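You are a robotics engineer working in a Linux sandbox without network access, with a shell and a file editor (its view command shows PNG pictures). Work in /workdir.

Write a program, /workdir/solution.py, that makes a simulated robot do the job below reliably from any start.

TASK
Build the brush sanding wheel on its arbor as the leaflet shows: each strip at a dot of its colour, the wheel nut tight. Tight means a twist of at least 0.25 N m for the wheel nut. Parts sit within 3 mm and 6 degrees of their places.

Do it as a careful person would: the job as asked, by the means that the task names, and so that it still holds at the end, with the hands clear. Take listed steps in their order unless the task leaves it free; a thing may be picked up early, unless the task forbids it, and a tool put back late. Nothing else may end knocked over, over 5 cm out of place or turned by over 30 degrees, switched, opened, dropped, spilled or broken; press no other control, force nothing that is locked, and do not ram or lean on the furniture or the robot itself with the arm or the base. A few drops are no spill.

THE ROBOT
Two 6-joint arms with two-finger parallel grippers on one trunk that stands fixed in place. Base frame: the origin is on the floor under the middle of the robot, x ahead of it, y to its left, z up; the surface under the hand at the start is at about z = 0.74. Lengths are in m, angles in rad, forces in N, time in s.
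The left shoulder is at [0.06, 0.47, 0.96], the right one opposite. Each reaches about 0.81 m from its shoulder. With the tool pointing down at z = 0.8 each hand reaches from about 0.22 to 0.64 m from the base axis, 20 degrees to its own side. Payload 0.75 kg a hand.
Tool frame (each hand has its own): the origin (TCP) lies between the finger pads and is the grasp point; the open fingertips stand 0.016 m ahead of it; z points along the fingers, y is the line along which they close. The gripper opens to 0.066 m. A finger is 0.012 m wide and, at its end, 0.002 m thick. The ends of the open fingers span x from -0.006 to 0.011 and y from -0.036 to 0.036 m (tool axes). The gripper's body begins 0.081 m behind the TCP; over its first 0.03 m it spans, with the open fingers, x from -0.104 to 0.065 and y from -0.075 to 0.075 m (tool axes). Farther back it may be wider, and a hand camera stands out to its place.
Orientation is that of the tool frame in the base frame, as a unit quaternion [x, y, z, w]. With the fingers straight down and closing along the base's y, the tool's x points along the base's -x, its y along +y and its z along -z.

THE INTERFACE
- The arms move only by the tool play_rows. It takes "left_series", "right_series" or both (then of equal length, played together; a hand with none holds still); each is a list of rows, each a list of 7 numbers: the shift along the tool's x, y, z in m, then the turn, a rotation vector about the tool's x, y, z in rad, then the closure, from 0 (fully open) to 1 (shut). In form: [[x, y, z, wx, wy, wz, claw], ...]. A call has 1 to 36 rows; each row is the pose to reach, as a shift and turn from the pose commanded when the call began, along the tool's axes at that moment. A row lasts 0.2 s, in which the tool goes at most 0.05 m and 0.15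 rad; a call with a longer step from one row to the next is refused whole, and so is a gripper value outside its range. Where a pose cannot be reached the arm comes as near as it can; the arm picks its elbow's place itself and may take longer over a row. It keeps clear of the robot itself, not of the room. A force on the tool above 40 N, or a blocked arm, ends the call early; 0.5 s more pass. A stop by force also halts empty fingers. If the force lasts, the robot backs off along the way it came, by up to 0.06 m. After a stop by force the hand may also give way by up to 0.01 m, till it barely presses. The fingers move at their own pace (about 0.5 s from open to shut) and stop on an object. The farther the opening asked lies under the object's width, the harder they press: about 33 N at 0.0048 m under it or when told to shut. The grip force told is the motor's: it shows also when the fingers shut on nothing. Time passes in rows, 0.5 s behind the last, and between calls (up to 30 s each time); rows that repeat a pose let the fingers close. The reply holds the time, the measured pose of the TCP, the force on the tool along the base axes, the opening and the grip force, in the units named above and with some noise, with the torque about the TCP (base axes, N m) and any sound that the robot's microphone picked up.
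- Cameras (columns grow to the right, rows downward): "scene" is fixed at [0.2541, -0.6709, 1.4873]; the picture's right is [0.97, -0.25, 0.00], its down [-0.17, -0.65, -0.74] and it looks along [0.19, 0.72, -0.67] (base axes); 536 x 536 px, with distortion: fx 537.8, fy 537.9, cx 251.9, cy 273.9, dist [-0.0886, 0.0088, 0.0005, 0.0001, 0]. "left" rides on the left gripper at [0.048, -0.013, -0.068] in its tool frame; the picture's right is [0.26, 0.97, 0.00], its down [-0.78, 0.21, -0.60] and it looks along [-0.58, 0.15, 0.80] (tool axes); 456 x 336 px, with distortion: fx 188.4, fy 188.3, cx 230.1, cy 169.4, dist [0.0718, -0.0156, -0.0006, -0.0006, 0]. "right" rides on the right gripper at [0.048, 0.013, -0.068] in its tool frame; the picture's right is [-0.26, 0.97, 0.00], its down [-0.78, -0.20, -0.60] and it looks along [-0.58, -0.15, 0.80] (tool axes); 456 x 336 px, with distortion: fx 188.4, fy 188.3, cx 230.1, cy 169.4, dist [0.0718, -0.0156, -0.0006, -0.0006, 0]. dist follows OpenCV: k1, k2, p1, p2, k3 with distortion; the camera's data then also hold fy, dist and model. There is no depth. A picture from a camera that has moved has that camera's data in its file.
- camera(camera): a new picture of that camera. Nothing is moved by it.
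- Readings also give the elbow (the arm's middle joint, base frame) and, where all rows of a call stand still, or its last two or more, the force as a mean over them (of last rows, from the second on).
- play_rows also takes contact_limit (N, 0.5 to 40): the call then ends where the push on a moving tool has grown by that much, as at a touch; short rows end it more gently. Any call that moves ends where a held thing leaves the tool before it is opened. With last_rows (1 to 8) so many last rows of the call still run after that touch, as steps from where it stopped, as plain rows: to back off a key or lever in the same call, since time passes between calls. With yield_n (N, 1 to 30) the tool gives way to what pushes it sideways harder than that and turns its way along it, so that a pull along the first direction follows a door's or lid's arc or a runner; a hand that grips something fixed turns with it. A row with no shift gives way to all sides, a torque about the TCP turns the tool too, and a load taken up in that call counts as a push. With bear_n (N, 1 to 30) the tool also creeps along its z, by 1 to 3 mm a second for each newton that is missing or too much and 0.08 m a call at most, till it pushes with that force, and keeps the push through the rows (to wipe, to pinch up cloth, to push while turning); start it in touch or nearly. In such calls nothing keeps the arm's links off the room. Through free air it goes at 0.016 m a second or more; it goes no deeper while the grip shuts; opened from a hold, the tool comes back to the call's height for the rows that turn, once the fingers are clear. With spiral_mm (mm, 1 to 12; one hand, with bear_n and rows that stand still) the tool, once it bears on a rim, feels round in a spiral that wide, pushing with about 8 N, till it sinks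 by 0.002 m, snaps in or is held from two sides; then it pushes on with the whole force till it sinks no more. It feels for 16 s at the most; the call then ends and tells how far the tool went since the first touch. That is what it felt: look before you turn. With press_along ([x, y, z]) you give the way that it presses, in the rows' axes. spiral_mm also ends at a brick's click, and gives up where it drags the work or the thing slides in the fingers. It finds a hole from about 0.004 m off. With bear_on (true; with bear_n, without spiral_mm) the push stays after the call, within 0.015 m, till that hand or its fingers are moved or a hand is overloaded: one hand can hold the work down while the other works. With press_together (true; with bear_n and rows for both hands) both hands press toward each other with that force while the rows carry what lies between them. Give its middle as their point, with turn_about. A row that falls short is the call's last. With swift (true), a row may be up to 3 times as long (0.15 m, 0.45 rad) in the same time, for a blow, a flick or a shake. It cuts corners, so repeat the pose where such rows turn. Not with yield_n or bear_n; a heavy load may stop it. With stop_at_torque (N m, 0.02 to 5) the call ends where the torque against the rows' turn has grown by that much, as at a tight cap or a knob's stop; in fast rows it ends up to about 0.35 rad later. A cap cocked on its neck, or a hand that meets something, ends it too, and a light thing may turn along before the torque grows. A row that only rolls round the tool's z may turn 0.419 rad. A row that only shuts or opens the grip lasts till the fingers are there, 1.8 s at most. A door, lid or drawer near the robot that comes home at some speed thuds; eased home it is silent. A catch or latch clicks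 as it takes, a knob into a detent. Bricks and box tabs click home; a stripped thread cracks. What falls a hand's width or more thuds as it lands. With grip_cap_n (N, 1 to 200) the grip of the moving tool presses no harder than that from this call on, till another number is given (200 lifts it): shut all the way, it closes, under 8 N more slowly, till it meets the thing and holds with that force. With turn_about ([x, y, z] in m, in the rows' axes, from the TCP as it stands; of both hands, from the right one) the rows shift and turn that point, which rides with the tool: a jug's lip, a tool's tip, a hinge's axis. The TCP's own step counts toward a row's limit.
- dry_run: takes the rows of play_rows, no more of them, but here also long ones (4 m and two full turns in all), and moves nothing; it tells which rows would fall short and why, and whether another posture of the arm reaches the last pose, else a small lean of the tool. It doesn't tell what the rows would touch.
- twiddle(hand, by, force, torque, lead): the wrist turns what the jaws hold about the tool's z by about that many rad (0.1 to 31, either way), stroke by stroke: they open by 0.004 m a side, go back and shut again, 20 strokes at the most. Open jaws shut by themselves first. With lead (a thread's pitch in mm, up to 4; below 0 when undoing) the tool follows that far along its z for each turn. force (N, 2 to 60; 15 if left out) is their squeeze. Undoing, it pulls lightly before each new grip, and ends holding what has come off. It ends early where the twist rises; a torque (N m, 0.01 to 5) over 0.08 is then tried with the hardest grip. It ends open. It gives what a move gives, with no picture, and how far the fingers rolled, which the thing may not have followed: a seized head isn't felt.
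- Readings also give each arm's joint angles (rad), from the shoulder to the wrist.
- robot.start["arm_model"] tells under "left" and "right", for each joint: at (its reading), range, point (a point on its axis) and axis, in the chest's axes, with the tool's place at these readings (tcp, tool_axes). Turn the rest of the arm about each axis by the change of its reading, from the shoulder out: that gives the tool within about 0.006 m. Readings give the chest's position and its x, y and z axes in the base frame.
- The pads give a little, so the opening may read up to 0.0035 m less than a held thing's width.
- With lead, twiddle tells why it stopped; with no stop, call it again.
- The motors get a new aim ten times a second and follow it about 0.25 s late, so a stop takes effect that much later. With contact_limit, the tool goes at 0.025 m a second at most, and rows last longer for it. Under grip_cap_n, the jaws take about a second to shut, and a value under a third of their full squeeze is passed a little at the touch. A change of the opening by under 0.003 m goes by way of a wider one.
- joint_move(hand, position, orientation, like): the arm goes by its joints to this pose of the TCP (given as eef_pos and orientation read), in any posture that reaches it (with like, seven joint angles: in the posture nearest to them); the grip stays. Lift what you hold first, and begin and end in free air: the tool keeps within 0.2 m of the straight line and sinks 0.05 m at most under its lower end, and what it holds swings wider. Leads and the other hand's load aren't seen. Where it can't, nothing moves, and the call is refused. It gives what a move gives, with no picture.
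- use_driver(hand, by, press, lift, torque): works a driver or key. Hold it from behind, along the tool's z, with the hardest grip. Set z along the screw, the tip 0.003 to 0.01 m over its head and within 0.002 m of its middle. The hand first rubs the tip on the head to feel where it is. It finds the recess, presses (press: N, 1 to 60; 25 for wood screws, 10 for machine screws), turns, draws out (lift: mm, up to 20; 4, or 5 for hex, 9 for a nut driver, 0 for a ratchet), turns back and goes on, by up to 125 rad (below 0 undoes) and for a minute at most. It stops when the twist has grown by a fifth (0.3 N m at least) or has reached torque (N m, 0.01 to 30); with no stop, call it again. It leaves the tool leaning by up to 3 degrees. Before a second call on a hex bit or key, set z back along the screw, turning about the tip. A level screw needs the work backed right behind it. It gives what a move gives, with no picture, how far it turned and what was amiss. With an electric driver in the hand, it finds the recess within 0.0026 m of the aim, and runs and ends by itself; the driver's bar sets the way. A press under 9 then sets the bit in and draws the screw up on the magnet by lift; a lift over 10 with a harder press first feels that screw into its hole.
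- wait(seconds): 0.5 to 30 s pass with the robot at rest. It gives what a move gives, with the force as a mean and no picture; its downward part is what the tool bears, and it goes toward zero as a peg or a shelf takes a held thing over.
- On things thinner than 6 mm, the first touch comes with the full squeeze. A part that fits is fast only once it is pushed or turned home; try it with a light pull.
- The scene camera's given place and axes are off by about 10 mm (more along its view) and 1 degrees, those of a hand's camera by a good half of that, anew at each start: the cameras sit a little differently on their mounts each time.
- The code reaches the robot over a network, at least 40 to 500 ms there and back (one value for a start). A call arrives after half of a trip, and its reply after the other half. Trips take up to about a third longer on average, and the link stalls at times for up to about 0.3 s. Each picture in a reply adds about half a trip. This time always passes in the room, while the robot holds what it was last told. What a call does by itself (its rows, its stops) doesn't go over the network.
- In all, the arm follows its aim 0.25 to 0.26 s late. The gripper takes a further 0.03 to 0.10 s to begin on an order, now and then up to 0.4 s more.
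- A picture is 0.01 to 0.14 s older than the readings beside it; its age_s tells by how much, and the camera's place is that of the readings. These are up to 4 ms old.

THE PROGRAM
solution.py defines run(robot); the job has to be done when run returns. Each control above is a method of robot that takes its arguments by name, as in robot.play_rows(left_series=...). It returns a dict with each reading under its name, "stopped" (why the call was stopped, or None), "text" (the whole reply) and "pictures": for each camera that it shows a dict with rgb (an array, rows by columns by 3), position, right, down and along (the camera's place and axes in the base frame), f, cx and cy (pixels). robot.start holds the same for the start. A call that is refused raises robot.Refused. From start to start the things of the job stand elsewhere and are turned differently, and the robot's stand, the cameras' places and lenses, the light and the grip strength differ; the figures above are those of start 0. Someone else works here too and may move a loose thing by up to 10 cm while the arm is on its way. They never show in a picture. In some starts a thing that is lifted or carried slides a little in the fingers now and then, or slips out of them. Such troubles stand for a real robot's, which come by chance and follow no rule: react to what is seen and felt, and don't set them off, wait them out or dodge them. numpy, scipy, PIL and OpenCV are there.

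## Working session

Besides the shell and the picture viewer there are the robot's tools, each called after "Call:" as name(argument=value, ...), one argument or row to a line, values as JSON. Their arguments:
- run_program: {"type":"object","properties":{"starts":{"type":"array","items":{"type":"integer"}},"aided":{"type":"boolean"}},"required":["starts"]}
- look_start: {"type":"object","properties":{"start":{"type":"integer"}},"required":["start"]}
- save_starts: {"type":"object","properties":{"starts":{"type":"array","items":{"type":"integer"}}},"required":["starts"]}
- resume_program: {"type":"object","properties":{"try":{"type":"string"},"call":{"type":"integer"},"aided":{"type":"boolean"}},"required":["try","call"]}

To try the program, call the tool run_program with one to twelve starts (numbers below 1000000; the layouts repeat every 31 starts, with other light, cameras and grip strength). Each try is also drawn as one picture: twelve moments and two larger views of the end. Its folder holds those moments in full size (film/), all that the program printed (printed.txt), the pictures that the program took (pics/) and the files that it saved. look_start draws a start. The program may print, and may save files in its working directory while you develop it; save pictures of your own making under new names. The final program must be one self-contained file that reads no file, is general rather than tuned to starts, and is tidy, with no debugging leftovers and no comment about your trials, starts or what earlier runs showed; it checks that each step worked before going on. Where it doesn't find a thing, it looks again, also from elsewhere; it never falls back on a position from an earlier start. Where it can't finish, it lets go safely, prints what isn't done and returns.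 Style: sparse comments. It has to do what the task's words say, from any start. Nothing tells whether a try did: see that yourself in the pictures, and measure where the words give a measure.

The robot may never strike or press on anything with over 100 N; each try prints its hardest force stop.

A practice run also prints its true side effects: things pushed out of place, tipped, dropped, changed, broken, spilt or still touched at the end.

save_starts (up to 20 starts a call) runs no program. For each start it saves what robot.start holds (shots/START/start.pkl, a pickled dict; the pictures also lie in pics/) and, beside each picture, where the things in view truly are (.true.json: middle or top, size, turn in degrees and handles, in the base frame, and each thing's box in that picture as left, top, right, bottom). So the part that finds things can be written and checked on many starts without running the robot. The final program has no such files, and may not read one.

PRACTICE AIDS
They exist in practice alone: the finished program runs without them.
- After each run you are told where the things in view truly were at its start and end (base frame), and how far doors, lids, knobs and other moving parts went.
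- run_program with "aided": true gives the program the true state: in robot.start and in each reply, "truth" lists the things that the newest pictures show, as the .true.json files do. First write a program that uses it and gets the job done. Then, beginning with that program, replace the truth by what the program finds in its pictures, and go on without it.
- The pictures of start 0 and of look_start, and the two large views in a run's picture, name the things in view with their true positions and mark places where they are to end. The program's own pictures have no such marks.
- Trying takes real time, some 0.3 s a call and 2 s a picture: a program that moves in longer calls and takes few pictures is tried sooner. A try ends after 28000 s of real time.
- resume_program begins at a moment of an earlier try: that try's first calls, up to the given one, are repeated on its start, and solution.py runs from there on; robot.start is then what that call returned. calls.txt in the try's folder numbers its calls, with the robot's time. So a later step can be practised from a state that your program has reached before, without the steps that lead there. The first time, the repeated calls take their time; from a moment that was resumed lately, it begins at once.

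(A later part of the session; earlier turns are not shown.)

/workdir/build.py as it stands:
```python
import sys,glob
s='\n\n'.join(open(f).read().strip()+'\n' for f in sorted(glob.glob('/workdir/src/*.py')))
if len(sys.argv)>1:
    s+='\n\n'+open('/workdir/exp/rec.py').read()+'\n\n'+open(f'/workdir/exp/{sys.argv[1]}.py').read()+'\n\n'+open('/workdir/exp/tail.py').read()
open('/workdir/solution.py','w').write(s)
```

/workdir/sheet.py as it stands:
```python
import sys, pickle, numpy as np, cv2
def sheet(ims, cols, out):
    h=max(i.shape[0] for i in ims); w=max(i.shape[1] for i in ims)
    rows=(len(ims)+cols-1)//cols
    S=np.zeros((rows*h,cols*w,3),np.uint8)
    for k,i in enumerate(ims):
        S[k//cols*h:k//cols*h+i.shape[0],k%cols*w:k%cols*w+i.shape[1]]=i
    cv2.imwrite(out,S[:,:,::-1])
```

```bash
cd /workdir && cat src/e_find.py; grep -n -i "stop" runs/034_start1007/calls.txt | head -20; head -5 runs/034_start1007/calls.txt; ls runs/034_start1007/pics | head
```

```text
# ---------------------------------------------------------------- finding things

def ground_map(view, z, centre, half, cell):
    """The picture laid on the plane at height z: colours, which cells are seen, and the cells' places."""
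    xs = centre[0] + np.arange(-half[0], half[0], cell)
    ys = centre[1] + np.arange(-half[1], half[1], cell)
    P = np.stack([*np.meshgrid(xs, ys, indexing="ij"), np.full((len(xs), len(ys)), z)], -1)
    C = apply(inv(view.T), P)
    uv = view.project(C)
    seen = (C[..., 2] > 0.02) & (view.sample(view.free(), uv) > 0.99)
    seen &= (view.T[2, 3] - z) > 0.35 * np.linalg.norm(C, axis=-1)
    return view.sample(view.soft, uv), seen, P


def peaks(score, count, spread, floor):
    top = (score >= cv2.dilate(score, np.ones((spread, spread), np.uint8))) & (score > floor)
    index = np.argwhere(top)
    return [tuple(i) for i in index[np.argsort(-score[top])][:count]]


def outline_places(view, loops, z, centre, half, cell, yaws=(0.0,), count=5):
    """Likely places (score, x, y, yaw) of a level outline at height z, given as closed loops in mm."""
    rgb, seen, P = ground_map(view, z, centre, half, cell)
    grey = cv2.GaussianBlur(np.log(rgb.mean(2) + 30), (0, 0), 0.8)
    g = cv2.Scharr(grey, -1, 0, 1, scale=1 / 32) + 1j * cv2.Scharr(grey, -1, 1, 0, scale=1 / 32)
    field = g ** 2 / np.maximum(np.abs(g), 0.04) / (np.abs(g) + 1e-6) * cv2.erode(seen.astype(np.uint8), np.ones((5, 5)))
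    n = int(np.linalg.norm(np.concatenate(loops), axis=1).max() * MM / cell) + 3
    found = []
    for yaw in yaws:
        kernel, total = np.zeros((2 * n + 1, 2 * n + 1), complex), 0
        for loop in loops:
            points = (loop @ [1, 1j]) * np.exp(1j * yaw) * MM / cell
            for a, b in zip(points, np.roll(points, -1)):
                steps = int(2 * abs(b - a)) + 1
                p = a + (b - a) * (np.arange(steps) + 0.5) / steps
                np.add.at(kernel, (np.rint(p.real).astype(int) + n, np.rint(p.imag).astype(int) + n),
                          -(b - a) ** 2 / abs(b - a) / steps)
                total += abs(b - a)
        score = sum(cv2.filter2D(part(field).astype(np.float32), -1, part(kernel / total).astype(np.float32),
                                 borderType=cv2.BORDER_CONSTANT) for part in (np.real, np.imag))
        found += [(score[i], *P[i][:2], yaw) for i in peaks(score, count, max(3, n // 2), 0.2)]
    return sorted(found, reverse=True)[:count]


def refine(view, shape, guess, sigma, radius=0.0, depths=(1.0,), count=1):
    """Fits of a shape near a guess (base frame), first slid by up to radius (m); camera frame, the best first."""
    prior = inv(view.T) @ guess
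    reach = radius * view.f[0] / max(np.linalg.norm(prior[:3, 3]), 0.05)
    starts = [pose(prior[:3, :3], prior[:3, 3] * depth) for depth in depths]
    if radius:
        starts = [T for start in starts for T in slide(view, shape, start, reach, count)] or starts
    return sorted((fit_edges(view, shape, T, prior, sigma, (5, 4, 3, 2, 1.5, 1.5)) for T in starts), key=lambda fit: -fit.score)


def find_plate(views):
    """A rough pose of the arbor's plate."""
    outline, yaws, found = [rounded_square(60, 12.5)], np.arange(-40, 45, 10) * DEG, []
    for view in views:
        for _, x, y, yaw in outline_places(view, outline, TABLE + PLATE_RIM, (0.5, 0.03), (0.3, 0.4), 0.004, yaws, 2):
            fit = refine(view, PLATE, shift(x, y, TABLE) @ turn(yaw), [0.03] * 3 + [0.08] * 3, 0.008, (0.96, 1, 1.04))[0]
            found.append((fit.score * min(fit.count, 250), view.T @ fit.T))
    if not found:
        raise Failed("the arbor's plate is not found")
    T = max(found, key=lambda f: f[0])[1]
    return shift(*T[:2, 3], TABLE) @ turn(wrap(yaw_of(T), np.pi / 2))


def adjoint(T):
    x, y, z = T[:3, 3]
    A = np.zeros((6, 6))
    A[:3, :3] = A[3:, 3:] = T[:3, :3]
    A[:3, 3:] = np.array([[0, -z, y], [z, 0, -x], [-y, x, 0]]) @ T[:3, :3]
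    return A


def calibrate(arms, sightings, plate):
    """Joint offsets of both arms and the plate's pose, from (arm, joint readings, fit of the plate) triples."""
    whiten = []
    for arm, _, fit in sightings:
        A = adjoint(inv(fit.T) @ arm.mount @ shift(z=-0.03))
        cover = 9 * np.linalg.inv(fit.info + np.eye(6)) + A @ np.diag([0.0008 ** 2] * 3 + [0.006 ** 2] * 3) @ A.T
        whiten.append(np.linalg.cholesky(np.linalg.inv(cover)).T)

    def residuals(x):
        offsets, T = dict(zip(arms, x[:12].reshape(2, 6))), pose(rot_z(x[15]), x[12:15])
        misses = [W @ to_vec(inv(fit.T) @ arm.mount @ inv(arm.forward(q + offsets[arm])) @ T)
                  for (arm, q, fit), W in zip(sightings, whiten)]
        return np.r_[np.ravel(misses), x[:12] / np.tile([0.02, 0.025, 0.035, 0.05, 0.05, 0.06], 2), (x[14] - TABLE) / 0.002]

    x = np.r_[arms[0].offsets, arms[1].offsets, plate[:3, 3], yaw_of(plate)]
    for loss in ("soft_l1", "cauchy"):
        x = least_squares(residuals, x, loss=loss, f_scale=2.0, x_scale=0.01).x
    arms[0].offsets, arms[1].offsets = x[:6], x[6:12]
    misses = np.linalg.norm(residuals(x)[:-13].reshape(-1, 6), axis=1)
    return pose(rot_z(x[15]), x[12:15]), misses


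def paint(view, kind, T):
    """The share of the kind's coloured spots that look right with the thing at T (camera frame); None if few are seen."""
    eye, shares, counts = inv(T)[:3, 3], [], []
    for points, normal, test in kind.spots:
        P = points * MM
        P = P[(unit(eye - P) @ normal > 0.12) & view.sees(apply(T, P))]
        P = P[~hidden(P + 0.5 * MM * normal, eye, kind.shape.solids)]
        hits = test(view.sample(view.soft, view.project(apply(T, P))) / view.white)
        shares.append(hits.sum() / max(len(hits), 1))
        counts.append(min(len(hits), 5))
    return np.average(shares, weights=counts) if sum(counts) >= 4 else None


def rest_sigma(kind, T, across, yaw, tilt=0.015):
    """How far a thing that rests on something level may differ from the guess T, as an information matrix."""
    axes = adjoint(pose(T[:3, :3]) @ shift(*-kind.middle * [1, 1, tilt_of(T) > 1]))
    yaw = 0.002 if kind.round and tilt_of(T) < 1 else yaw
    return axes.T @ np.diag(np.array([across, across, 0.1 * tilt, tilt, tilt, yaw]) ** -2.0) @ axes


def sight(view, kind, guess, sigma, radius=0.0, depths=(1.0,), count=1, coloured=True):
    """A fit of the kind near a guess, whose score also counts colour and how much of the thing is in view."""
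    fits = refine(view, kind.shape, guess, sigma, radius, depths, count)
    for fit in fits:
        colour = paint(view, kind, fit.T) if coloured else 1.0
        fit.score *= 0.8 if colour is None else min(1.0, 0.15 + 1.1 * colour)
        fit.score *= min(1.0, fit.count / (0.3 * len(kind.shape.facing(fit.T)[0]) + 10))
        fit.world = view.T @ fit.T
    return max(fits, key=lambda fit: fit.score)


def dot_places(view, z, centre, half, cell=1.5 * MM):
    """Likely places (score, x, y, yaw) of the hub's ring of alternating dots."""
    rgb, seen, P = ground_map(view, z, centre, half, cell)
    rgb = rgb / view.white
    blueness = ((rgb[..., 2] - rgb[..., 0]) / (rgb.sum(2) + 0.3) * seen).astype(np.float32)
    s = np.arange(-14, 15) * cell
    w = s[:, None] + 1j * s
    ring = np.exp(-((np.abs(w) - DOT_RADIUS) / 0.0025) ** 2)
    kernel = ring / ring.sum() * np.exp(6j * np.angle(w))
    answer = sum(k * cv2.filter2D(blueness, -1, part(kernel).astype(np.float32)) for k, part in ((1, np.real), (1j, np.imag)))
    score = np.abs(answer).astype(np.float32)
    return [(score[i], *P[i][:2], np.angle(answer[i]) / 6) for i in peaks(score, 2, 21, 0.02)]


def foreground(view, z):
    """The middle of the near part of the picture, on the plane at height z."""
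    ray = view.on_plane(view.c - [0, 40], z) - view.T[:3, 3]
    return view.T[:3, 3] + ray * min(1.0, 0.3 / np.linalg.norm(ray))


def find_round(views, kind, floor=TABLE):
    """Poses of upright things of a round kind, the surest first."""
    found = []
    for view in views:
        z = floor + kind.block.top - MM
        centre = foreground(view, z)
        if kind is HUB:
            places = dot_places(view, z, centre, (0.3, 0.3))
        else:
            yaws = (0.0,) if kind.round else np.arange(0, 72, 12) * DEG
            places = outline_places(view, kind.outline, z, centre, (0.3, 0.3), 0.002, yaws, 4)
        for _, x, y, yaw in places:
            T = shift(x, y, floor) @ turn(yaw)
            fit = sight(view, kind, T, rest_sigma(kind, T, 0.005, 0.1), 0.003)
            if fit.score > 0.45:
                found.append((fit.score * min(1.0, 0.3 / np.linalg.norm(fit.T[:3, 3])), view, fit.world))
    clusters = []
    for score, view, T in sorted(found, key=lambda f: -f[0]):
        near = [c for c in clusters if np.linalg.norm(c[1][:3, 3] - T[:3, 3]) < 0.015]
        if near:
            near[0][0].setdefault(view, score)
        else:
            clusters.append(({view: score}, T))
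    return sorted(((sum(scores.values()), kind.settled(T)) for scores, T in clusters), key=lambda c: -c[0])


def find_toppled(views, kind, others):
    """Likely poses of a cylinder that lies on its side or stands on its head, clear of the other things."""
    radius, height, found = kind.block.radius, kind.block.top, []
    ways = [(kind.lines, 1.4 * radius, np.arange(0, 180, 15) * DEG, kind.rests[1])]
    ways += [(kind.outline, height, (0.0,), pose(rot_y(np.pi), height * UP))] * (not kind.round)
    for view, (loops, z, yaws, rest) in itertools.product(views, ways):
        places = []
        for _, x, y, yaw in outline_places(view, loops, TABLE + z, foreground(view, TABLE + z), (0.3, 0.3), 0.002, yaws, 12):
            T = shift(x, y, TABLE) @ turn(yaw) @ rest
            if len(places) < 3 and min(block.distance(np.array([x, y, TABLE + 0.01])) for block in others) > 0.004 and all(
                    gap(T, other)[0] > 0.02 for other in places):
                places.append(T)
        for T, roll in itertools.product(places, (0,) if kind.round else (0, 10, 20)):
            T = T @ turn(roll * DEG)
            fit = sight(view, kind, T, rest_sigma(kind, T, 0.01, 0.15, 0.03), 0.012, coloured=False)
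            found.append((fit.score * min(1.0, 0.3 / np.linalg.norm(fit.T[:3, 3])), kind.settled(fit.world)))
    best = [T for _, T in sorted(found, key=lambda f: -f[0])[:6]]
    flip = shift(*kind.middle) @ pose(rot_x(np.pi)) @ shift(*-kind.middle)
    return best + [T @ F for T in best for F in (turn(np.pi / 6), flip, flip @ turn(np.pi / 6)) if not kind.round]


def silhouette(view, blocks):
    mask = np.zeros(view.valid.shape, np.uint8)
    for block in blocks:
        P = apply(inv(view.T), block.surface())
        if (P[:, 2] > 0.02).sum() > 2:
            corners = view.project(P[P[:, 2] > 0.02]).clip(-3000, 3000).astype(np.int32)
            cv2.fillConvexPoly(mask, cv2.convexHull(corners), 1)
    return cv2.dilate(mask, np.ones((7, 7), np.uint8)) > 0


def strip_evidence(view, kind, alike, others):
    """How much each pixel speaks for a strip's colour and for its bristles. alike: known blocks that may show that colour."""
    rgb, same = view.soft / view.white, silhouette(view, alike)
    known = same | silhouette(view, others)
    against = np.where(known, -0.3, -1.0)
    layers = np.stack([np.where(kind.colour(rgb), ~same, against), np.where(is_wood(rgb), ~known, against)], -1)
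    return cv2.GaussianBlur((layers * view.free()[..., None]).astype(np.float32), (0, 0), 1.2)


def find_strip(views, kind, alike, others):
    """Likely poses of a strip in any attitude: a random search for the pose that covers most of its colours in all views."""
    random, (points, normals, bristles) = np.random.default_rng(0), kind.skin()
    evidence = [strip_evidence(view, kind, alike, others) for view in views]

    def merit(R, p):
        P, N, total = points @ R.swapaxes(1, 2) + p[:, None], normals @ R.swapaxes(1, 2), 0
        for view, layers in zip(views, evidence):
            ray = view.T[:3, 3] - P
            far = np.linalg.norm(ray, axis=-1)
            layer = view.sample(layers, view.project(-ray @ view.T[:3, :3]))
            area = np.maximum((ray * N).sum(-1), 0) / far / np.maximum(far, 0.2) ** 2
            total = total + (area * np.where(bristles, layer[..., 1], layer[..., 0])).sum(1)
        return total - 3 * np.maximum(TABLE - 0.002 - P[..., 2].min(1), 0)

    seeds = []
    for view, layers in zip(views, evidence):
        pixels = np.argwhere(layers[..., 0] > 0.6)[:, ::-1]
        for z in (0.004, 0.004, 0.03, 0.06, 0.1) if len(pixels) else ():
            seeds += list(view.on_plane(pixels[random.integers(len(pixels), size=min(len(pixels), 400))], TABLE + z))
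    seeds = np.array([p for p in seeds if 0.15 < p[0] < 0.9 and abs(p[1]) < 0.65])
    if not len(seeds):
        return []
    p = seeds[random.integers(len(seeds), size=6000)] + random.normal(size=(6000, 3)) * [0.01, 0.01, 0]
    yaws = Rotation.from_rotvec(random.uniform(0, 2 * np.pi, (6000, 1)) * UP).as_matrix()
    R = yaws @ np.array([rest[:3, :3] for rest in kind.rests])[np.where(p[:, 2] < TABLE + 0.01, random.integers(1, 3, 6000), 0)]
    tumbled = (p[:, 2] > TABLE + 0.01) & (random.random(6000) < 0.6)
    R[tumbled] = Rotation.from_quat(random.normal(size=(6000, 4))).as_matrix()[tumbled]
    score = merit(R, p)
    for count, spread in zip(np.geomspace(60, 6, 20).astype(int), np.geomspace(1, 0.1, 20)):
        k = np.argsort(-score)[:count]
        noise = random.normal(size=(count, 40, 6)) * spread * (random.random((count, 40, 6)) < 0.6)
        noise[:, 0] = 0
        R = Rotation.from_rotvec(0.3 * noise[..., :3].reshape(-1, 3)).as_matrix() @ np.repeat(R[k], 40, 0)
        p = (p[k, None] + 0.009 * noise[..., 3:]).reshape(-1, 3)
        score = merit(R, p)
        k = score.reshape(count, 40).argmax(1) + 40 * np.arange(count)
        R, p, score = R[k], p[k], score[k]
    best, p = score.max(), p[score.argmax()]
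    R = np.array([R[score.argmax()] @ rot_x(flip) @ rot_y(k * np.pi / 2) for flip in (0, np.pi) for k in range(4)])
    score = merit(R, np.tile(p + 0.002 * UP, (8, 1)))
    return [pose(turned, p) @ shift(*-kind.middle) for turned in R[score > 0.7 * score.max()] if best > 0.01]


def confirm(views, kind, guesses):
    """The mean score and pose of the guess whose edges and colours fit the three nearest views best."""
    results = [(0.0, None)]
    for T in guesses:
        middle = apply(T, kind.middle)
        near = sorted((view for view in views if view.sees(apply(inv(view.T), [middle]))[0]),
                      key=lambda view: np.linalg.norm(view.T[:3, 3] - middle))[:3]
        for across, angle in ((0.004, 0.1), (0.002, 0.05)) if near else ():
            T = kind.settled(T)
            fits = [sight(view, kind, T, rest_sigma(kind, T, across, angle, angle / 3), across) for view in near]
            scores = np.array([fit.score for fit in fits])
            T = T @ to_pose(np.average([to_vec(inv(T) @ fit.world) for fit in fits], axis=0, weights=scores ** 3 + 1e-9))
        if near:
            results.append(((scores.mean() + scores.max()) / 2, kind.settled(T)))
    return max(results, key=lambda result: result[0])


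def nut_height(view, axis, span, floor):
    """How high the nut's foot stands over the given point, told by its brass bush; None if that shows less than floor."""
    rgb = view.soft / view.white
    yellow = ((rgb[..., :2].min(2) - rgb[..., 2]) / (rgb.sum(2) + 0.3)).astype(np.float32)
    side = unit(np.cross(UP, axis - view.T[:3, 3]))
    places = np.array([d * side + h * UP for d in np.arange(-3, 3.1, 0.5) * MM for h in np.arange(*span, 0.25 * MM)])
    bush, knob = (view.sample(yellow, view.pixel(axis + places[:, None] + level(circle(r * MM, 24), NUT_TOP))) for r in (6.5, 13))
    score = bush.mean(1) - np.abs(knob).mean(1)
    return places[score.argmax(), 2] if score.max() > floor else None


def combine(views, kind, T, across, yaw):
    """The level pose of a thing near T on which the views agree, and its best score."""
    fits = [sight(view, kind, T, rest_sigma(kind, T, across, yaw), across) for view in views]
    weights = np.array([fit.score ** 3 * fit.count / np.linalg.norm(fit.T[:3, 3]) ** 2 for fit in fits]) + 1e-9
    move = np.average([to_vec(inv(T) @ fit.world) for fit in fits], axis=0, weights=weights)
    return T @ shift(*move[:2]) @ turn(move[5]), max(fit.score for fit in fits)


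def find_racks(views):
    """Poses of the racks, each turned so that its strips' beads lie toward +y, with the kind of strips in it."""
    centre, half, cell = (0.52, 0.03), (0.36, 0.62), 0.004
    votes = total = 0
    for view in views:
        rgb, seen, P = ground_map(view, TABLE + 0.015, centre, half, cell)
        rgb = rgb / view.white
        weight = (seen & ~is_red(rgb) & ~is_blue(rgb)) / np.linalg.norm(P - view.T[:3, 3], axis=-1) ** 2
        votes, total = votes + weight * is_wood(rgb), total + weight
    wood = (votes / np.maximum(total, 1e-6) - 0.4 * (total > 0)).astype(np.float32)
    s = np.arange(-40, 41) * cell
    found = []
    for yaw in np.arange(-90, 90, 3) * DEG:
        w = (s[:, None] + 1j * s) * np.exp(-1j * yaw)
        inside = (np.abs(w.real) < 0.128) & (np.abs(w.imag) < 0.041)
        score = cv2.filter2D(wood, -1, (inside / inside.sum()).astype(np.float32), borderType=cv2.BORDER_CONSTANT)
        found += [(score[i], *P[i][:2], yaw) for i in peaks(score, 3, 31, 0.2)]
    racks = []
    for _, x, y, yaw in sorted(found, reverse=True):
        if all(np.hypot(x - T[0, 3], y - T[1, 3]) > 0.15 for T, _ in racks):
            T = shift(x, y, TABLE) @ turn(yaw)
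            near = [view for view in views if np.linalg.norm(view.T[:3, 3] - T[:3, 3]) < 0.42]
            for across in (0.012, 0.004):
                T = combine(near or views, RACK, T, across, 0.05)[0]
            options = [(T @ R, kind) for R in RACK.turns for kind in (COARSE, FINE)]
            racks.append(max(options, key=lambda o: sum(painted(near, o[1], o[0] @ pocket) for pocket in POCKETS)))
    return racks


def painted(views, kind, T):
    shares = [paint(view, kind, inv(view.T) @ T) for view in views]
    return np.mean([s for s in shares if s is not None] or [0.0])


def find_leaflet(views, plate):
    """The leaflet's pose: its foot is a long line behind the plate, along which its outline is slid."""
    foot, yaws, lines = [np.array([[0, -220.0], [0, 220]])], np.arange(-21, 22, 1.5) * DEG, []
    for view in views:
        lines += outline_places(view, foot, TABLE, plate[:2, 3] + [0.17, 0], (0.12, 0.45), 0.004, yaws, 2)
    options = []
    for _, x, y, yaw in sorted((line for line in lines if line[1] > plate[0, 3] + 0.07), reverse=True)[:8]:
        T = shift(x, y, TABLE) @ turn(yaw) @ shift(y=plate[1, 3] - y)
        steps, score = np.arange(-0.15, 0.15, 0.003), 0
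        for view in views:
            k, _, normal, dark = LEAFLET.visible(view, inv(view.T) @ T)
            uv = view.pixel(apply(T, LEAFLET.rows[k, None, :3] + steps[:, None] * [0, 1, 0]))
            if len(k):
                clear = [contrast(view, uv + d * normal[:, None], normal, dark)[1] for d in (-3, -1.5, 0, 1.5, 3)]
                score = score + np.minimum(np.max(clear, 0) / 0.05, 1).sum(0)
        options.append((np.max(score), T @ shift(y=steps[np.argmax(score)])))
    return max(options, key=lambda option: option[0])[1] if options else None
1 1.5 s joint_move
2 3.9 s joint_move
3 5.8 s play_rows
4 6.1 s camera
5 8.6 s play_rows
000_left.json
000_left.png
000_right.json
000_right.png
000_scene.json
000_scene.png
005_left.json
005_left.png
007_left.json
007_left.png
```

```bash
cd /workdir && python3 build.py full && cat exp/rec.py | head -120; cat exp/tail.py; cat lg.py summ.py
```

```text
import pickle as _pk, time as _time, traceback as _tb, functools as _ft
np.set_printoptions(linewidth=200,suppress=True,precision=1)
_out=open('out.txt','w',buffering=1); _R=[None]
def say(*a): _out.write(' '.join(map(str,a))+'\n')
class Rec:
    def __init__(s,r): s.r=r; s.start=r.start; s.Refused=r.Refused; s.log=[]; s.pics=[]; s.tag=''; s.last=r.start; s.extra={'fits':[],'start':r.start}; s.n0=0; _R[0]=s
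    def __getattr__(s,n):
        def f(**kw):
            rep=getattr(s.r,n)(**kw)
            if n=='camera':
                p=rep['pictures'][kw['camera']]
                s.pics.append(dict(p,tag=s.tag,cam=kw['camera'],call=s.n0+len(s.log)+1,truth=rep.get('truth'),state={k:v for k,v in s.last.items() if k not in('pictures','text','truth','arm_model')}))
            elif 't' in rep: s.last=rep
            s.log.append((n,kw,{k:v for k,v in rep.items() if k not in('pictures','truth')},s.tag))
            return rep
        return f
    def save(s): _pk.dump({'log':s.log,'pics':s.pics,'extra':s.extra},open('log.pkl','wb'))
_KINDS={k.name:k for k in (COLLAR,FLANGE,HUB,NUT,COARSE,FINE,RACK,WHEEL)}
def _enc(o,job):
    if isinstance(o,Kind): return ('K',o.name)
    if isinstance(o,Thing): return ('T',job.things.index(o))
    if isinstance(o,Arm): return ('A',job.arms.index(o))
    if isinstance(o,Block): return ('B',dict(o.__dict__))
    if isinstance(o,Grasp): return ('G',dict(o.__dict__))
    if isinstance(o,list): return ('L',[_enc(x,job) for x in o])
    return ('V',o)
def _dec(e,job):
    k,v=e
    if k=='K': return _KINDS[v]
    if k=='T': return job.things[v]
    if k=='A': return job.arms[v]
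    if k=='B': b=Block.__new__(Block); b.__dict__.update(v); return b
    if k=='G': b=Grasp.__new__(Grasp); b.press=0; b.__dict__.update(v); return b
    if k=='L': return [_dec(x,job) for x in v]
    return v
def checkpoint(job,name):
    r=_R[0]; E=lambda o,skip=():{k:_enc(v,job) for k,v in o.__dict__.items() if k not in skip+('robot','reply','sightings')}
    st=dict(job=E(job,('arms','things')),arms=[E(a) for a in job.arms],things=[E(t) for t in job.things],call=r.n0+len(r.log),t=r.last['t'],q=r.last['left_joint angles']+r.last['right_joint angles'])
    r.extra.setdefault('cp',{})[name]=st; r.extra.update(plate=job.plate,offsets=[a.offsets for a in job.arms],mounts=[a.mount for a in job.arms],given=[a.given_mount for a in job.arms])
    say('== checkpoint',name,'call',st['call'],'t',st['t'])
def restore(r,run,name):
    st=_pk.load(open(f'/workdir/runs/{run}/log.pkl','rb'))['extra']['cp'][name]
    job=Job.__new__(Job); job.robot=r; job.arms=[Arm.__new__(Arm) for _ in st['arms']]; job.things=[Thing(None) for _ in st['things']]
    job.barred=[]; job.overviews=1
    for o,d in [(job,st['job'])]+list(zip(job.arms,st['arms']))+list(zip(job.things,st['things'])): o.__dict__.update({k:_dec(v,job) for k,v in d.items()})
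    for a in job.arms: a.robot=r
    r.n0=st['call']; rep=r.wait(seconds=0.5)
    say('restored',st['t'],rep['t'],np.abs(np.array(rep['left_joint angles']+rep['right_joint angles'])-st['q']).max())
    for a in job.arms: a.take(rep)
    return job
def _short(v):
    if isinstance(v,Thing): return v.kind.name
    if isinstance(v,Kind): return v.name
    if isinstance(v,Arm): return v.side
    if isinstance(v,Grasp): return 'g(%d,%d)'%(np.arctan2(-v.T[1,2],-v.T[0,2])/DEG,round(np.arccos(-v.T[2,2])/DEG))
    if isinstance(v,np.ndarray) and v.shape==(4,4): return '[%.1f %.1f %.1f %.0f]'%(*v[:3,3]*1000,yaw_of(v)/DEG)
    if isinstance(v,(bool,np.bool_,int,np.integer,str)) or v is None: return str(v)
    if isinstance(v,(float,np.floating)): return '%.4g'%v
    if isinstance(v,tuple): return '('+' '.join(map(_short,v))+')'
    return '.'
_depth=[0]
def trace(cls,*names):
    for n in names:
        def w(f,n):
            def g(self,*a,**k):
                r=_R[0]; old=r.tag; r.tag=n; say(' '*_depth[0]+f'>{n}',*map(_short,a),f"@{r.n0+len(r.log)} t{r.last['t']:.0f}"); _depth[0]+=1
                try:
                    res=f(self,*a,**k)
                    if _short(res) not in('None','.'): say(' '*_depth[0]+'=',_short(res))
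                    return res
                except Exception as e: say(' '*_depth[0]+'!',type(e).__name__,e); raise
                finally: _depth[0]-=1; r.tag=old
            return g
        if hasattr(cls,n): setattr(cls,n,w(getattr(cls,n),n))
_sight=sight; _quiet=[0]
def sight(view,kind,guess,*a,**k):
    f=_sight(view,kind,guess,*a,**k)
    if not _quiet[0]:
        _R[0].extra['fits'].append((view.n,kind.name,inv(view.T)@guess,f.T,f.score))
        if _R[0].tag=='check_hold': return f
        say(' '*_depth[0]+f'see#{view.n}',kind.name,'%.2f'%f.score,f.count,to_vec(inv(guess)@f.world)*1000)
    return f
def _hush(f):
    def g(*a,**k):
        _quiet[0]+=1
        try: return f(*a,**k)
        finally: _quiet[0]-=1
    return g
for _n in ('find_round','find_racks','confirm','find_toppled'):
    if _n in globals(): globals()[_n]=_hush(globals()[_n])
_look=Arm.look
def _l(s): v=_look(s); v.n=len(_R[0].pics)-1; return v
Arm.look=_l
_learn=Arm.learn
def _le(s,T,g):
    p=s.load.held[:3,3] if s.load else np.zeros(3)
    if g>0.3: say(' '*_depth[0]+'miss',(apply(s.T,p)-apply(T,p))*1000)
    _learn(s,T,g)
Arm.learn=_le
_ch=Job.check_hold
def _c(s,arm):
    h=arm.load.held; n=len(_R[0].extra['fits'])
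    try: return _ch(s,arm)
    finally:
        F=_R[0].extra['fits'][n:]
        if arm.load: say(' '*_depth[0]+'held#%d'%F[0][0],len(F),'best %.2f'%max(f[4] for f in F),to_vec(inv(h)@arm.load.held)*1000)
Job.check_hold=_c
_sp=Job.spot
def _s(s,v,t):
    r=_sp(s,v,t); say(' '*_depth[0]+'spotted',len(v),t.T is not None and (apply(t.T,t.kind.middle)*1000,'up',t.T[2,:3]*10,'x',t.T[:3,0]*10)); return r
Job.spot=_s
trace(Arm,'regain')
trace(Job,'attempt','route','pick','set_down','check_hold','enter','sunk','slide_on','slot_in','is_caught','slot_state','is_seated','push_home','start_nut','screw_down','stroke','search','spot','put_aside','make_room','move_aside','lift_out')
_att=Job.attempt
def _a(s,t,*a):
    _att(s,t,*a); checkpoint(s,t.kind.name[0]+str(sum(x.fitted for x in s.things)))
Job.attempt=_a
_ts=Job.take_stock
def _t(s):
    _ts(s); checkpoint(s,'stock')
def run(robot):
    r=Rec(robot); t0=_time.time(); c0=_time.process_time()
    try: experiment(r)
    except Exception: say(_tb.format_exc()); __import__('builtins').print(_tb.format_exc()[-100:])
    finally: say('real',round(_time.time()-t0),'cpu',round(_time.process_time()-c0),'robot',r.last['t']); r.save()
# usage: lg.py run first last : compact call log
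from dev import *
L=log(sys.argv[1]); a,b=int(sys.argv[2]),int(sys.argv[3])
for i,(n,kw,rep,tag) in enumerate(L['log'][a:b],a+1):
    side=kw.get('hand') or kw.get('camera') or ('left' if 'left_series' in kw else 'right')
    s=f"{i} {n[:6]} {side[0]} {tag[:8]} t{rep.get('t',0):.1f}"
    if n!='camera':
        rows=kw.get(side+'_series')
        s+=f" n{len(rows) if rows else 0} p{np.round(np.array(rep[side+'_eef_pos'])*1000).astype(int)} F{np.round(rep[side+'_wrist_force']).astype(int)} w{rep[side+'_gripper_width']*1000:.1f} g{rep[side+'_finger_force']:.0f}"
        if len(sys.argv)>4: s+=f" q{np.round(np.delete(rep[side+'_joint angles'],2),2)}"
        if rep['stopped']: s+=' STOP '+rep['stopped'][:110]
        s+=''.join(f' [{k}: {v}]' for k,v in rep.items() if 'sound' in k or 'heard' in k or 'reach' in k)
    print(s)
import sys,re,glob
for d in sorted(sum((glob.glob(f'/workdir/runs/{a}') for a in sys.argv[1:]),[])):
    L=open(d+'/out.txt').read().split('\n'); cur=['##'+d.split('/')[-1]]; n=0
    for i,l in enumerate(L):
        s=l.strip(); nx=L[i+1].strip() if i+1<len(L) else ''
        if s.startswith('>route'):
            m=re.match(r'= \((\S+) (\w)\w+ g\((.*?)\) \[.*?\] \[(.*?)\] (\w+)',nx)
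            if m and (float(m[1])>5.7 or m[3].split(',')[0] in('180','-180')): cur.append('%s%s:%.1f'%(m[2],m[3],float(m[1])))
            elif m and m[5]=='None': cur.append('~')
        if s.startswith('>enter'): n+=1
        if s.startswith('>is_caught') and 'False' in nx: cur.append('NOTCAUGHT')
        for k in ('push_home','make_room','put_aside','search'):
            if s.startswith('>'+k): cur.append(k.upper())
        if s.startswith('PRINT'): cur.append('\n   L%d %s'%(i+1,s[20:130]))
        if s.startswith('== checkpoint'): cur.append(s.split()[2]+('(E%d)'%n if n>1 else '')); n=0
        if re.match(r'\S*(Error|Failed|Refused|Exception)',l): cur.append('\n   '+l[:150])
    print(*cur,'|',L[-2])
```

Call:
run_program(
  starts=[1007,1010,1008,1001],
  aided=true,
)

```text
start 1007: the program ran to its end; ended at 2006 s after 733 calls; force stops 0; side effects: none; picture: runs/035_start1007/film.png
truly, at the start (base frame, m): spacer collar middle [0.439, -0.214, 0.748], turned -92.0 degrees; flange middle [0.408, 0.106, 0.745], turned 12.0 degrees; flange middle [0.546, 0.167, 0.745], turned -16.0 degrees; slotted hub middle [0.603, -0.086, 0.77], turned 74.0 degrees; coarse brush strip middle [0.42, 0.39, 0.778], turned -104.0 degrees; coarse brush strip middle [0.459, 0.381, 0.778], turned -104.0 degrees; coarse brush strip middle [0.498, 0.371, 0.778], turned -104.0 degrees; coarse brush strip middle [0.537, 0.362, 0.778], turned -104.0 degrees; coarse brush strip middle [0.576, 0.352, 0.778], turned -104.0 degrees; coarse brush strip middle [0.615, 0.343, 0.778], turned -104.0 degrees; fine brush strip middle [0.551, -0.259, 0.778], turned -103.0 degrees; fine brush strip middle [0.59, -0.268, 0.778], turned -103.0 degrees; fine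 brush strip middle [0.629, -0.277, 0.778], turned -103.0 degrees; fine brush strip middle [0.668, -0.287, 0.778], turned -103.0 degrees; fine brush strip middle [0.707, -0.296, 0.778], turned -103.0 degrees; fine brush strip middle [0.746, -0.305, 0.778], turned -103.0 degrees
truly, at the end (base frame, m): flange middle [0.525, 0.032, 0.845], turned 36.0 degrees; slotted hub middle [0.525, 0.032, 0.81], turned 89.0 degrees; coarse brush strip middle [0.484, 0.056, 0.81], turned 149.0 degrees; coarse brush strip middle [0.525, 0.079, 0.81], turned 89.0 degrees; coarse brush strip middle [0.566, 0.055, 0.81], turned 29.0 degrees; coarse brush strip middle [0.524, -0.015, 0.81], turned -91.0 degrees; coarse brush strip middle [0.565, 0.008, 0.81], turned -31.0 degrees; coarse brush strip middle [0.484, 0.009, 0.81], turned -151.0 degrees; fine brush strip middle [0.572, 0.031, 0.81], turned -1.0 degrees; fine brush strip middle [0.502, 0.073, 0.81], turned 118.0 degrees; fine brush strip middle [0.549, 0.072, 0.81], turned 58.0 degrees; fine brush strip middle [0.548, -0.009, 0.81], turned -61.0 degrees; fine brush strip middle [0.478, 0.032, 0.81], turned 179.0 degrees; fine brush strip middle [0.501, -0.008, 0.81], turned -121.0 degrees; wheel nut middle [0.525, 0.031, 0.862], turned -102.0 degrees; coarse strip rack middle [0.518, 0.367, 0.752], turned -104.0 degrees

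start 1010: the program ran to its end; ended at 1826 s after 708 calls; force stops 0; side effects: none; picture: runs/035_start1010/film.png
truly, at the start (base frame, m): spacer collar middle [0.275, 0.113, 0.748], turned 104.0 degrees; flange middle [0.558, -0.091, 0.745], turned 89.0 degrees; flange middle [0.333, -0.107, 0.745], turned 96.0 degrees; slotted hub middle [0.4, 0.106, 0.77], turned -95.0 degrees; coarse brush strip middle [0.494, 0.377, 0.778], turned -99.0 degrees; coarse brush strip middle [0.533, 0.371, 0.778], turned -99.0 degrees; coarse brush strip middle [0.573, 0.365, 0.778], turned -99.0 degrees; coarse brush strip middle [0.612, 0.358, 0.778], turned -99.0 degrees; coarse brush strip middle [0.652, 0.352, 0.778], turned -99.0 degrees; coarse brush strip middle [0.691, 0.346, 0.778], turned -99.0 degrees; fine brush strip middle [0.305, -0.263, 0.778], turned -78.0 degrees; fine brush strip middle [0.344, -0.255, 0.778], turned -78.0 degrees; fine brush strip middle [0.383, -0.246, 0.778], turned -78.0 degrees; fine brush strip middle [0.422, -0.237, 0.778], turned -78.0 degrees; fine brush strip middle [0.461, -0.229, 0.778], turned -78.0 degrees; fine brush strip middle [0.5, -0.22, 0.778], turned -78.0 degrees
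truly, at the end (base frame, m): flange middle [0.525, 0.031, 0.845], turned 174.0 degrees; slotted hub middle [0.525, 0.032, 0.81], turned -31.0 degrees; coarse brush strip middle [0.525, 0.079, 0.81], turned 89.0 degrees; coarse brush strip middle [0.524, -0.015, 0.81], turned -91.0 degrees; coarse brush strip middle [0.565, 0.008, 0.81], turned -31.0 degrees; coarse brush strip middle [0.484, 0.009, 0.81], turned -151.0 degrees; coarse brush strip middle [0.566, 0.055, 0.81], turned 30.0 degrees; coarse brush strip middle [0.484, 0.056, 0.81], turned 149.0 degrees; fine brush strip middle [0.478, 0.032, 0.81], turned 179.0 degrees; fine brush strip middle [0.548, -0.009, 0.81], turned -60.0 degrees; fine brush strip middle [0.502, 0.073, 0.81], turned 119.0 degrees; fine brush strip middle [0.549, 0.072, 0.81], turned 59.0 degrees; fine brush strip middle [0.501, -0.008, 0.81], turned -121.0 degrees; fine brush strip middle [0.572, 0.031, 0.81], turned -1.0 degrees; wheel nut middle [0.526, 0.031, 0.862], turned -30.0 degrees; fine strip rack middle [0.4, -0.242, 0.752], turned -78.0 degrees

start 1008: the program ran to its end; ended at 2295 s after 907 calls; force stops 1, the hardest at 40 N; side effects: none; picture: runs/035_start1008/film.png
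truly, at the start (base frame, m): spacer collar middle [0.387, 0.137, 0.748], turned 125.0 degrees; flange middle [0.493, 0.152, 0.745], turned 92.0 degrees; flange middle [0.35, -0.06, 0.745], turned 107.0 degrees; slotted hub middle [0.616, 0.143, 0.77], turned 167.0 degrees; coarse brush strip middle [0.352, 0.374, 0.778], turned -99.0 degrees; coarse brush strip middle [0.392, 0.368, 0.778], turned -99.0 degrees; coarse brush strip middle [0.431, 0.361, 0.778], turned -99.0 degrees; coarse brush strip middle [0.471, 0.355, 0.778], turned -99.0 degrees; coarse brush strip middle [0.51, 0.348, 0.778], turned -99.0 degrees; coarse brush strip middle [0.55, 0.342, 0.778], turned -99.0 degrees; fine brush strip middle [0.406, -0.253, 0.778], turned -114.0 degrees; fine brush strip middle [0.443, -0.269, 0.778], turned -114.0 degrees; fine brush strip middle [0.479, -0.286, 0.778], turned -114.0 degrees; fine brush strip middle [0.516, -0.302, 0.778], turned -114.0 degrees; fine brush strip middle [0.553, -0.318, 0.778], turned -114.0 degrees; fine brush strip middle [0.589, -0.334, 0.778], turned -114.0 degrees
truly, at the end (base frame, m): flange middle [0.525, 0.032, 0.845], turned 171.0 degrees; slotted hub middle [0.525, 0.032, 0.81], turned 150.0 degrees; coarse brush strip middle [0.566, 0.009, 0.81], turned -29.0 degrees; coarse brush strip middle [0.565, 0.055, 0.81], turned 30.0 degrees; coarse brush strip middle [0.484, 0.055, 0.81], turned 150.0 degrees; coarse brush strip middle [0.525, -0.015, 0.81], turned -89.0 degrees; coarse brush strip middle [0.525, 0.079, 0.81], turned 90.0 degrees; coarse brush strip middle [0.484, 0.008, 0.81], turned -150.0 degrees; fine brush strip middle [0.501, 0.072, 0.81], turned 120.0 degrees; fine brush strip middle [0.478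, 0.032, 0.81], turned 180.0 degrees; fine brush strip middle [0.502, -0.009, 0.81], turned -120.0 degrees; fine brush strip middle [0.549, -0.009, 0.81], turned -59.0 degrees; fine brush strip middle [0.548, 0.073, 0.81], turned 60.0 degrees; fine brush strip middle [0.572, 0.032, 0.81], turned 1.0 degrees; wheel nut middle [0.526, 0.032, 0.862], turned 30.0 degrees; coarse strip rack middle [0.451, 0.359, 0.752], turned -99.0 degrees

start 1001: the program ran to its end; ended at 1614 s after 593 calls; force stops 0; side effects: none; picture: runs/035_start1001/film.png
truly, at the start (base frame, m): spacer collar middle [0.305, 0.057, 0.748], turned -162.0 degrees; flange middle [0.364, -0.06, 0.745], turned -115.0 degrees; flange middle [0.591, -0.061, 0.745], turned 124.0 degrees; slotted hub middle [0.661, 0.376, 0.77], turned -51.0 degrees; coarse brush strip middle [0.363, 0.305, 0.778], turned -77.0 degrees; coarse brush strip middle [0.402, 0.314, 0.778], turned -77.0 degrees; coarse brush strip middle [0.441, 0.323, 0.778], turned -77.0 degrees; coarse brush strip middle [0.48, 0.332, 0.778], turned -77.0 degrees; coarse brush strip middle [0.519, 0.341, 0.778], turned -77.0 degrees; coarse brush strip middle [0.558, 0.35, 0.778], turned -77.0 degrees; fine brush strip middle [0.444, -0.249, 0.778], turned -81.0 degrees; fine brush strip middle [0.484, -0.243, 0.778], turned -81.0 degrees; fine brush strip middle [0.523, -0.237, 0.778], turned -81.0 degrees; fine brush strip middle [0.563, -0.231, 0.778], turned -81.0 degrees; fine brush strip middle [0.602, -0.225, 0.778], turned -81.0 degrees; fine brush strip middle [0.642, -0.219, 0.778], turned -81.0 degrees
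truly, at the end (base frame, m): flange middle [0.525, 0.032, 0.845], turned -37.0 degrees; slotted hub middle [0.525, 0.032, 0.81], turned -91.0 degrees; coarse brush strip middle [0.485, 0.056, 0.81], turned 149.0 degrees; coarse brush strip middle [0.526, 0.079, 0.81], turned 89.0 degrees; coarse brush strip middle [0.566, 0.055, 0.81], turned 29.0 degrees; coarse brush strip middle [0.524, -0.015, 0.81], turned -91.0 degrees; coarse brush strip middle [0.565, 0.007, 0.81], turned -31.0 degrees; coarse brush strip middle [0.484, 0.009, 0.81], turned -151.0 degrees; fine brush strip middle [0.478, 0.033, 0.81], turned 179.0 degrees; fine brush strip middle [0.572, 0.031, 0.81], turned 0.0 degrees; fine brush strip middle [0.502, 0.073, 0.81], turned 119.0 degrees; fine brush strip middle [0.549, 0.072, 0.81], turned 59.0 degrees; fine brush strip middle [0.501, -0.009, 0.81], turned -121.0 degrees; fine brush strip middle [0.547, -0.009, 0.81], turned -61.0 degrees; wheel nut middle [0.526, 0.032, 0.862], turned -5.0 degrees; coarse strip rack middle [0.461, 0.327, 0.752], turned -77.0 degrees
```

```bash
cd /workdir && python3 summ.py '035*'; cat dev.py; cat runs/034_start1007/pics/005_left.json; ls runs/034_start1007/pics | wc -l; ls runs/034_start1007/film; awk '{print $1,$2,$4}' runs/034_start1007/calls.txt | sed -n 125,260p | tr '\n' ';'
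```

```text
##035_start1001 stock s1 f2 h3 c4 c5 c6 c7 ~ c8 c9 f10 r-90,20:5.7 f11 ~ f12 ~ f13 ~ f14 f15 f16 w17 
   L579 uilt and its nut is tight. | real 1737 cpu 81 robot 1614.1
##035_start1007 
   L1  the racks of strips are not found. stock s1 f2 h3 ~ c4 ~ c5 ~ c6 ~ c7 ~ c8 c9 ~ f10 ~ f11 ~ f12 f13 ~ f14 ~ f15 f16 w17 
   L637 uilt and its nut is tight. | real 2079 cpu 111 robot 2006.0
##035_start1008 stock 
   L31 the left arm stopped in row 3 (left hand): the force on the tool passed its limit at 40 N (the readings are fr s1 
   L45 the flange is not where it was. SEARCH 
   L64 the flange is not where it was. SEARCH f2 SEARCH h3 ~ c4 ~ c5 ~ c6 ~ c7 ~ c8 c9 f10 f11(E2) ~ f12 f13 ~ f14 ~ f15(E7) 
   L733 the flange does not go onto the arbor. PUT_ASIDE f16(E9) w17 
   L845 uilt and its nut is tight. | real 2517 cpu 126 robot 2294.8
##035_start1010 stock s1 f2 h3 ~ c4 ~ c5 ~ c6 c7 ~ c8 c9 f10 f11 
   L374 the fine strip is not where it was. SEARCH ~ f12 ~ f13 ~ f14 r-90,15:5.8 f15 f16 w17 
   L639 uilt and its nut is tight. | real 1936 cpu 111 robot 1826.1
import sys,glob,pickle,json,os,time
for _f in sorted(glob.glob('/workdir/src/*.py')):
    exec(compile(open(_f).read(),_f,'exec'))
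from sheet import sheet
np.set_printoptions(linewidth=200,suppress=True,precision=3)
def start(s): return pickle.load(open(f'/workdir/shots/{s}/start.pkl','rb'))
def log(n): return pickle.load(open(sorted(glob.glob(f'/workdir/runs/{n}'))[-1]+'/log.pkl','rb'))
def rd(r,h): return pose(Rotation.from_quat(r[h+'_orientation']).as_matrix(),r[h+'_eef_pos'])
def draw(view,items,sc=2,crop=None,gamma=0.7,text=''):
    im=(255*(view.soft/255)**gamma).astype(np.uint8)
    x0,y0,x1,y1=crop or (0,0,im.shape[1],im.shape[0])
    im=cv2.resize(im[y0:y1,x0:x1],None,fx=sc,fy=sc,interpolation=cv2.INTER_CUBIC)
    for n,(sh,T) in enumerate(items):
        k,uv,nr,d=sh.visible(view,T)
        for u in uv: cv2.circle(im,tuple((((u-[x0,y0]+0.5)*sc-0.5)*16).round().astype(int).tolist()),10,[(0,255,0),(255,255,0),(0,255,255),(255,0,255)][n%4],-1,cv2.LINE_AA,4)
    cv2.putText(im,text,(3,12),0,0.42,(255,128,0),1,cv2.LINE_AA)
    return im
def bundle(make,x0,items,sig_x,reaches=(3,2,1.5,1.5),verbose=True):
    """items: dicts view,T,prior,sigma,(arg),(group). make(x,arg)->Shape. groups share T"""
    x=np.array(x0,float); n=len(x)
    groups={}
    for i,it in enumerate(items): groups.setdefault(it.get('group',i),[]).append(it)
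    for reach in reaches:
        cache={}
        def shapes(arg):
            if arg not in cache:
                cache[arg]=(make(x,arg),[make(x+np.eye(n)[j]*1e-5,arg).rows[:,:3] for j in range(n)])
            return cache[arg]
        H=np.diag(np.array(sig_x,float)**-2.); g=H@(np.array(x0)-x); back=[]; E=[]
        for G in groups.values():
            T=G[0]['T']; held=np.diag(np.array(G[0]['sigma'],float)**-2)
            A=held.copy(); B=np.zeros((6,n)); b=held@to_vec(inv(T)@G[0]['prior'])
            for it in G:
                v=it['view']; sh,ds=shapes(it.get('arg'))
                k,uv,nr,dark=sh.visible(v,T)
                if len(k)<6: continue
                off,cl=match_edges(v,uv,nr,dark,reach)
                w=cl*sh.rows[k,14]*np.clip(1-(off/(reach+0.3))**2,0,None)**2/0.64
                J=pixel_jacobian(v,T,sh.rows[k,:3],nr)
                Jx=np.array([((v.project(apply(T,d[k]))-uv)*nr).sum(1)/1e-5 for d in ds]).T
                A+=(J.T*w)@J; B+=(J.T*w)@Jx; b+=J.T@(w*off); H+=(Jx.T*w)@Jx; g+=Jx.T@(w*off); E.append((off,w))
            Ai=np.linalg.inv(A); H-=B.T@Ai@B; g-=B.T@Ai@b; back.append((G,Ai,B,b))
        dx=np.linalg.solve(H,g); x=x+dx
        for G,Ai,B,b in back:
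            T=G[0]['T']@to_pose(Ai@(b-B@dx))
            for it in G: it['T']=T
        o=np.concatenate([e[0] for e in E]); w=np.concatenate([e[1] for e in E])
        if verbose: print(reach,'rms',np.sqrt((w*o*o).sum()/w.sum()).round(3),x.round(2))
    if verbose: print('sd',np.sqrt(np.diag(np.linalg.inv(H))).round(2))
    return x
class _R: pass
def arms_of(st):
    r=_R(); r.start=start(st); return [Arm(r,'left'),Arm(r,'right')]
def mkview(arms,p):
    arm=arms[p['cam']=='right']; v=View(p); v.arm=arm; v.width=p['state'][p['cam']+'_gripper_width']; v.q=arm.inverse(v.given@arm.given_mount@PADS); arm.place(v); return v
def cal(name):
    L=log(name); arms=arms_of(int(name.split('start')[1])%31) if 'start' not in L['extra'] else None
    if arms is None:
        r=_R(); r.start=L['extra']['start']; arms=[Arm(r,'left'),Arm(r,'right')]
    for a,o,m in zip(arms,L['extra']['offsets'],L['extra']['mounts']): a.offsets=o; a.mount=m
    return L,arms
def mosaic(views,z=TABLE,cell=0.002):
    best=None
    for v in views:
        rgb,seen,P=ground_map(v,z,(0.52,0.03),(0.33,0.56),cell); d=np.where(seen,np.linalg.norm(P-v.T[:3,3],axis=-1)**2/(v.T[2,3]-z),9)
        if best is None: best=np.full(d.shape,8.); im=np.zeros(rgb.shape)
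        m=d<best; best[m]=d[m]; im[m]=rgb[m]
    return im[::-1,::-1].astype(np.uint8).copy()
def job_at(run,name):
    G=dict(globals()); import io
    src=open('/workdir/exp/rec.py').read(); a=src.index('_KINDS='); b=src.index('def _short')
    exec('import pickle as _pk\nsay=lambda *a:None\n'+src[a:b],G)
    L=log(run); r=_R(); r.start=L['extra']['start']; st=L['extra']['cp'][name]
    r.wait=lambda **k:[c[2] for c in L['log'][:st['call']] if c[0]!='camera'][-1]
    return G['restore'](r,run,name)
{"position": [0.2561, 0.4263, 1.0342], "right": [-0.1813, 0.9832, 0.0243], "down": [0.8425, 0.1424, 0.5196], "along": [0.5073, 0.1147, -0.8541], "f": 188.4, "cx": 230.1, "cy": 169.4, "fy": 188.3, "dist": [0.0718, -0.0156, -0.0006, -0.0006, 0], "model": "radial", "age_s": 0.041}368
00_0s.png
01_51s.png
02_98s.png
03_189s.png
04_325s.png
05_521s.png
06_808s.png
07_997s.png
08_1232s.png
09_1518s.png
10_1870s.png
11_2289s.png
125 232.7 play_rows;126 232.9 camera;127 235.8 play_rows;128 236.0 camera;129 240.6 play_rows;130 240.8 camera;131 243.9 play_rows;132 244.1 camera;133 247.0 play_rows;134 247.3 camera;135 273.8 play_rows;136 280.6 play_rows;137 282.9 play_rows;138 283.2 camera;139 287.9 play_rows;140 289.1 play_rows;141 291.0 play_rows;142 296.0 play_rows;143 298.4 play_rows;144 298.6 camera;145 300.4 play_rows;146 304.9 play_rows;147 309.5 play_rows;148 314.1 play_rows;149 317.9 play_rows;150 320.5 play_rows;151 325.4 play_rows;152 327.8 play_rows;153 329.6 play_rows;154 329.9 camera;155 337.1 play_rows;156 342.1 play_rows;157 344.4 play_rows;158 344.7 camera;159 349.4 play_rows;160 351.1 play_rows;161 353.0 play_rows;162 356.2 play_rows;163 358.6 play_rows;164 358.9 camera;165 360.5 play_rows;166 365.1 play_rows;167 369.7 play_rows;168 373.4 play_rows;169 375.9 play_rows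;170 380.3 play_rows;171 382.5 play_rows;172 384.0 play_rows;173 384.2 camera;174 390.9 play_rows;175 396.1 play_rows;176 398.4 play_rows;177 398.7 camera;178 403.4 play_rows;179 405.1 play_rows;180 407.0 play_rows;181 409.1 play_rows;182 410.0 joint_move;183 412.2 play_rows;184 413.5 play_rows;185 414.5 joint_move;186 416.6 play_rows;187 417.9 play_rows;188 418.9 joint_move;189 420.8 play_rows;190 422.3 play_rows;191 423.2 joint_move;192 425.1 play_rows;193 430.2 play_rows;194 432.6 play_rows;195 433.8 play_rows;196 438.4 play_rows;197 442.0 play_rows;198 444.5 play_rows;199 446.2 play_rows;200 453.4 play_rows;201 459.4 play_rows;202 461.7 play_rows;203 462.0 camera;204 466.8 play_rows;205 468.5 play_rows;206 474.6 play_rows;207 479.6 play_rows;208 479.8 camera;209 484.9 play_rows;210 491.1 play_rows;211 491.3 camera;212 497.7 play_rows;213 501.8 play_rows;214 502.0 camera;215 509.7 play_rows;216 512.1 play_rows;217 512.3 camera;218 515.9 play_rows;219 516.2 camera;220 521.3 play_rows;221 527.7 play_rows;222 528.0 camera;223 534.6 play_rows;224 538.7 play_rows;225 539.0 camera;226 543.1 play_rows;227 545.5 play_rows;228 545.7 camera;229 550.5 play_rows;230 552.2 play_rows;231 554.2 play_rows;232 559.8 play_rows;233 562.2 play_rows;234 562.5 camera;235 564.0 play_rows;236 568.5 play_rows;237 573.1 play_rows;238 577.6 play_rows;239 582.2 play_rows;240 587.2 play_rows;241 591.0 play_rows;242 593.1 play_rows;243 594.7 play_rows;244 594.9 camera;245 604.3 play_rows;246 607.1 play_rows;247 609.4 play_rows;248 609.7 camera;249 614.5 play_rows;250 619.1 play_rows;251 620.7 play_rows;252 622.6 play_rows;253 628.3 play_rows;254 630.6 play_rows;255 630.9 camera;256 632.4 play_rows;257 637.0 play_rows;258 641.5 play_rows;259 645.0 play_rows;260 647.4 play_rows;
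```

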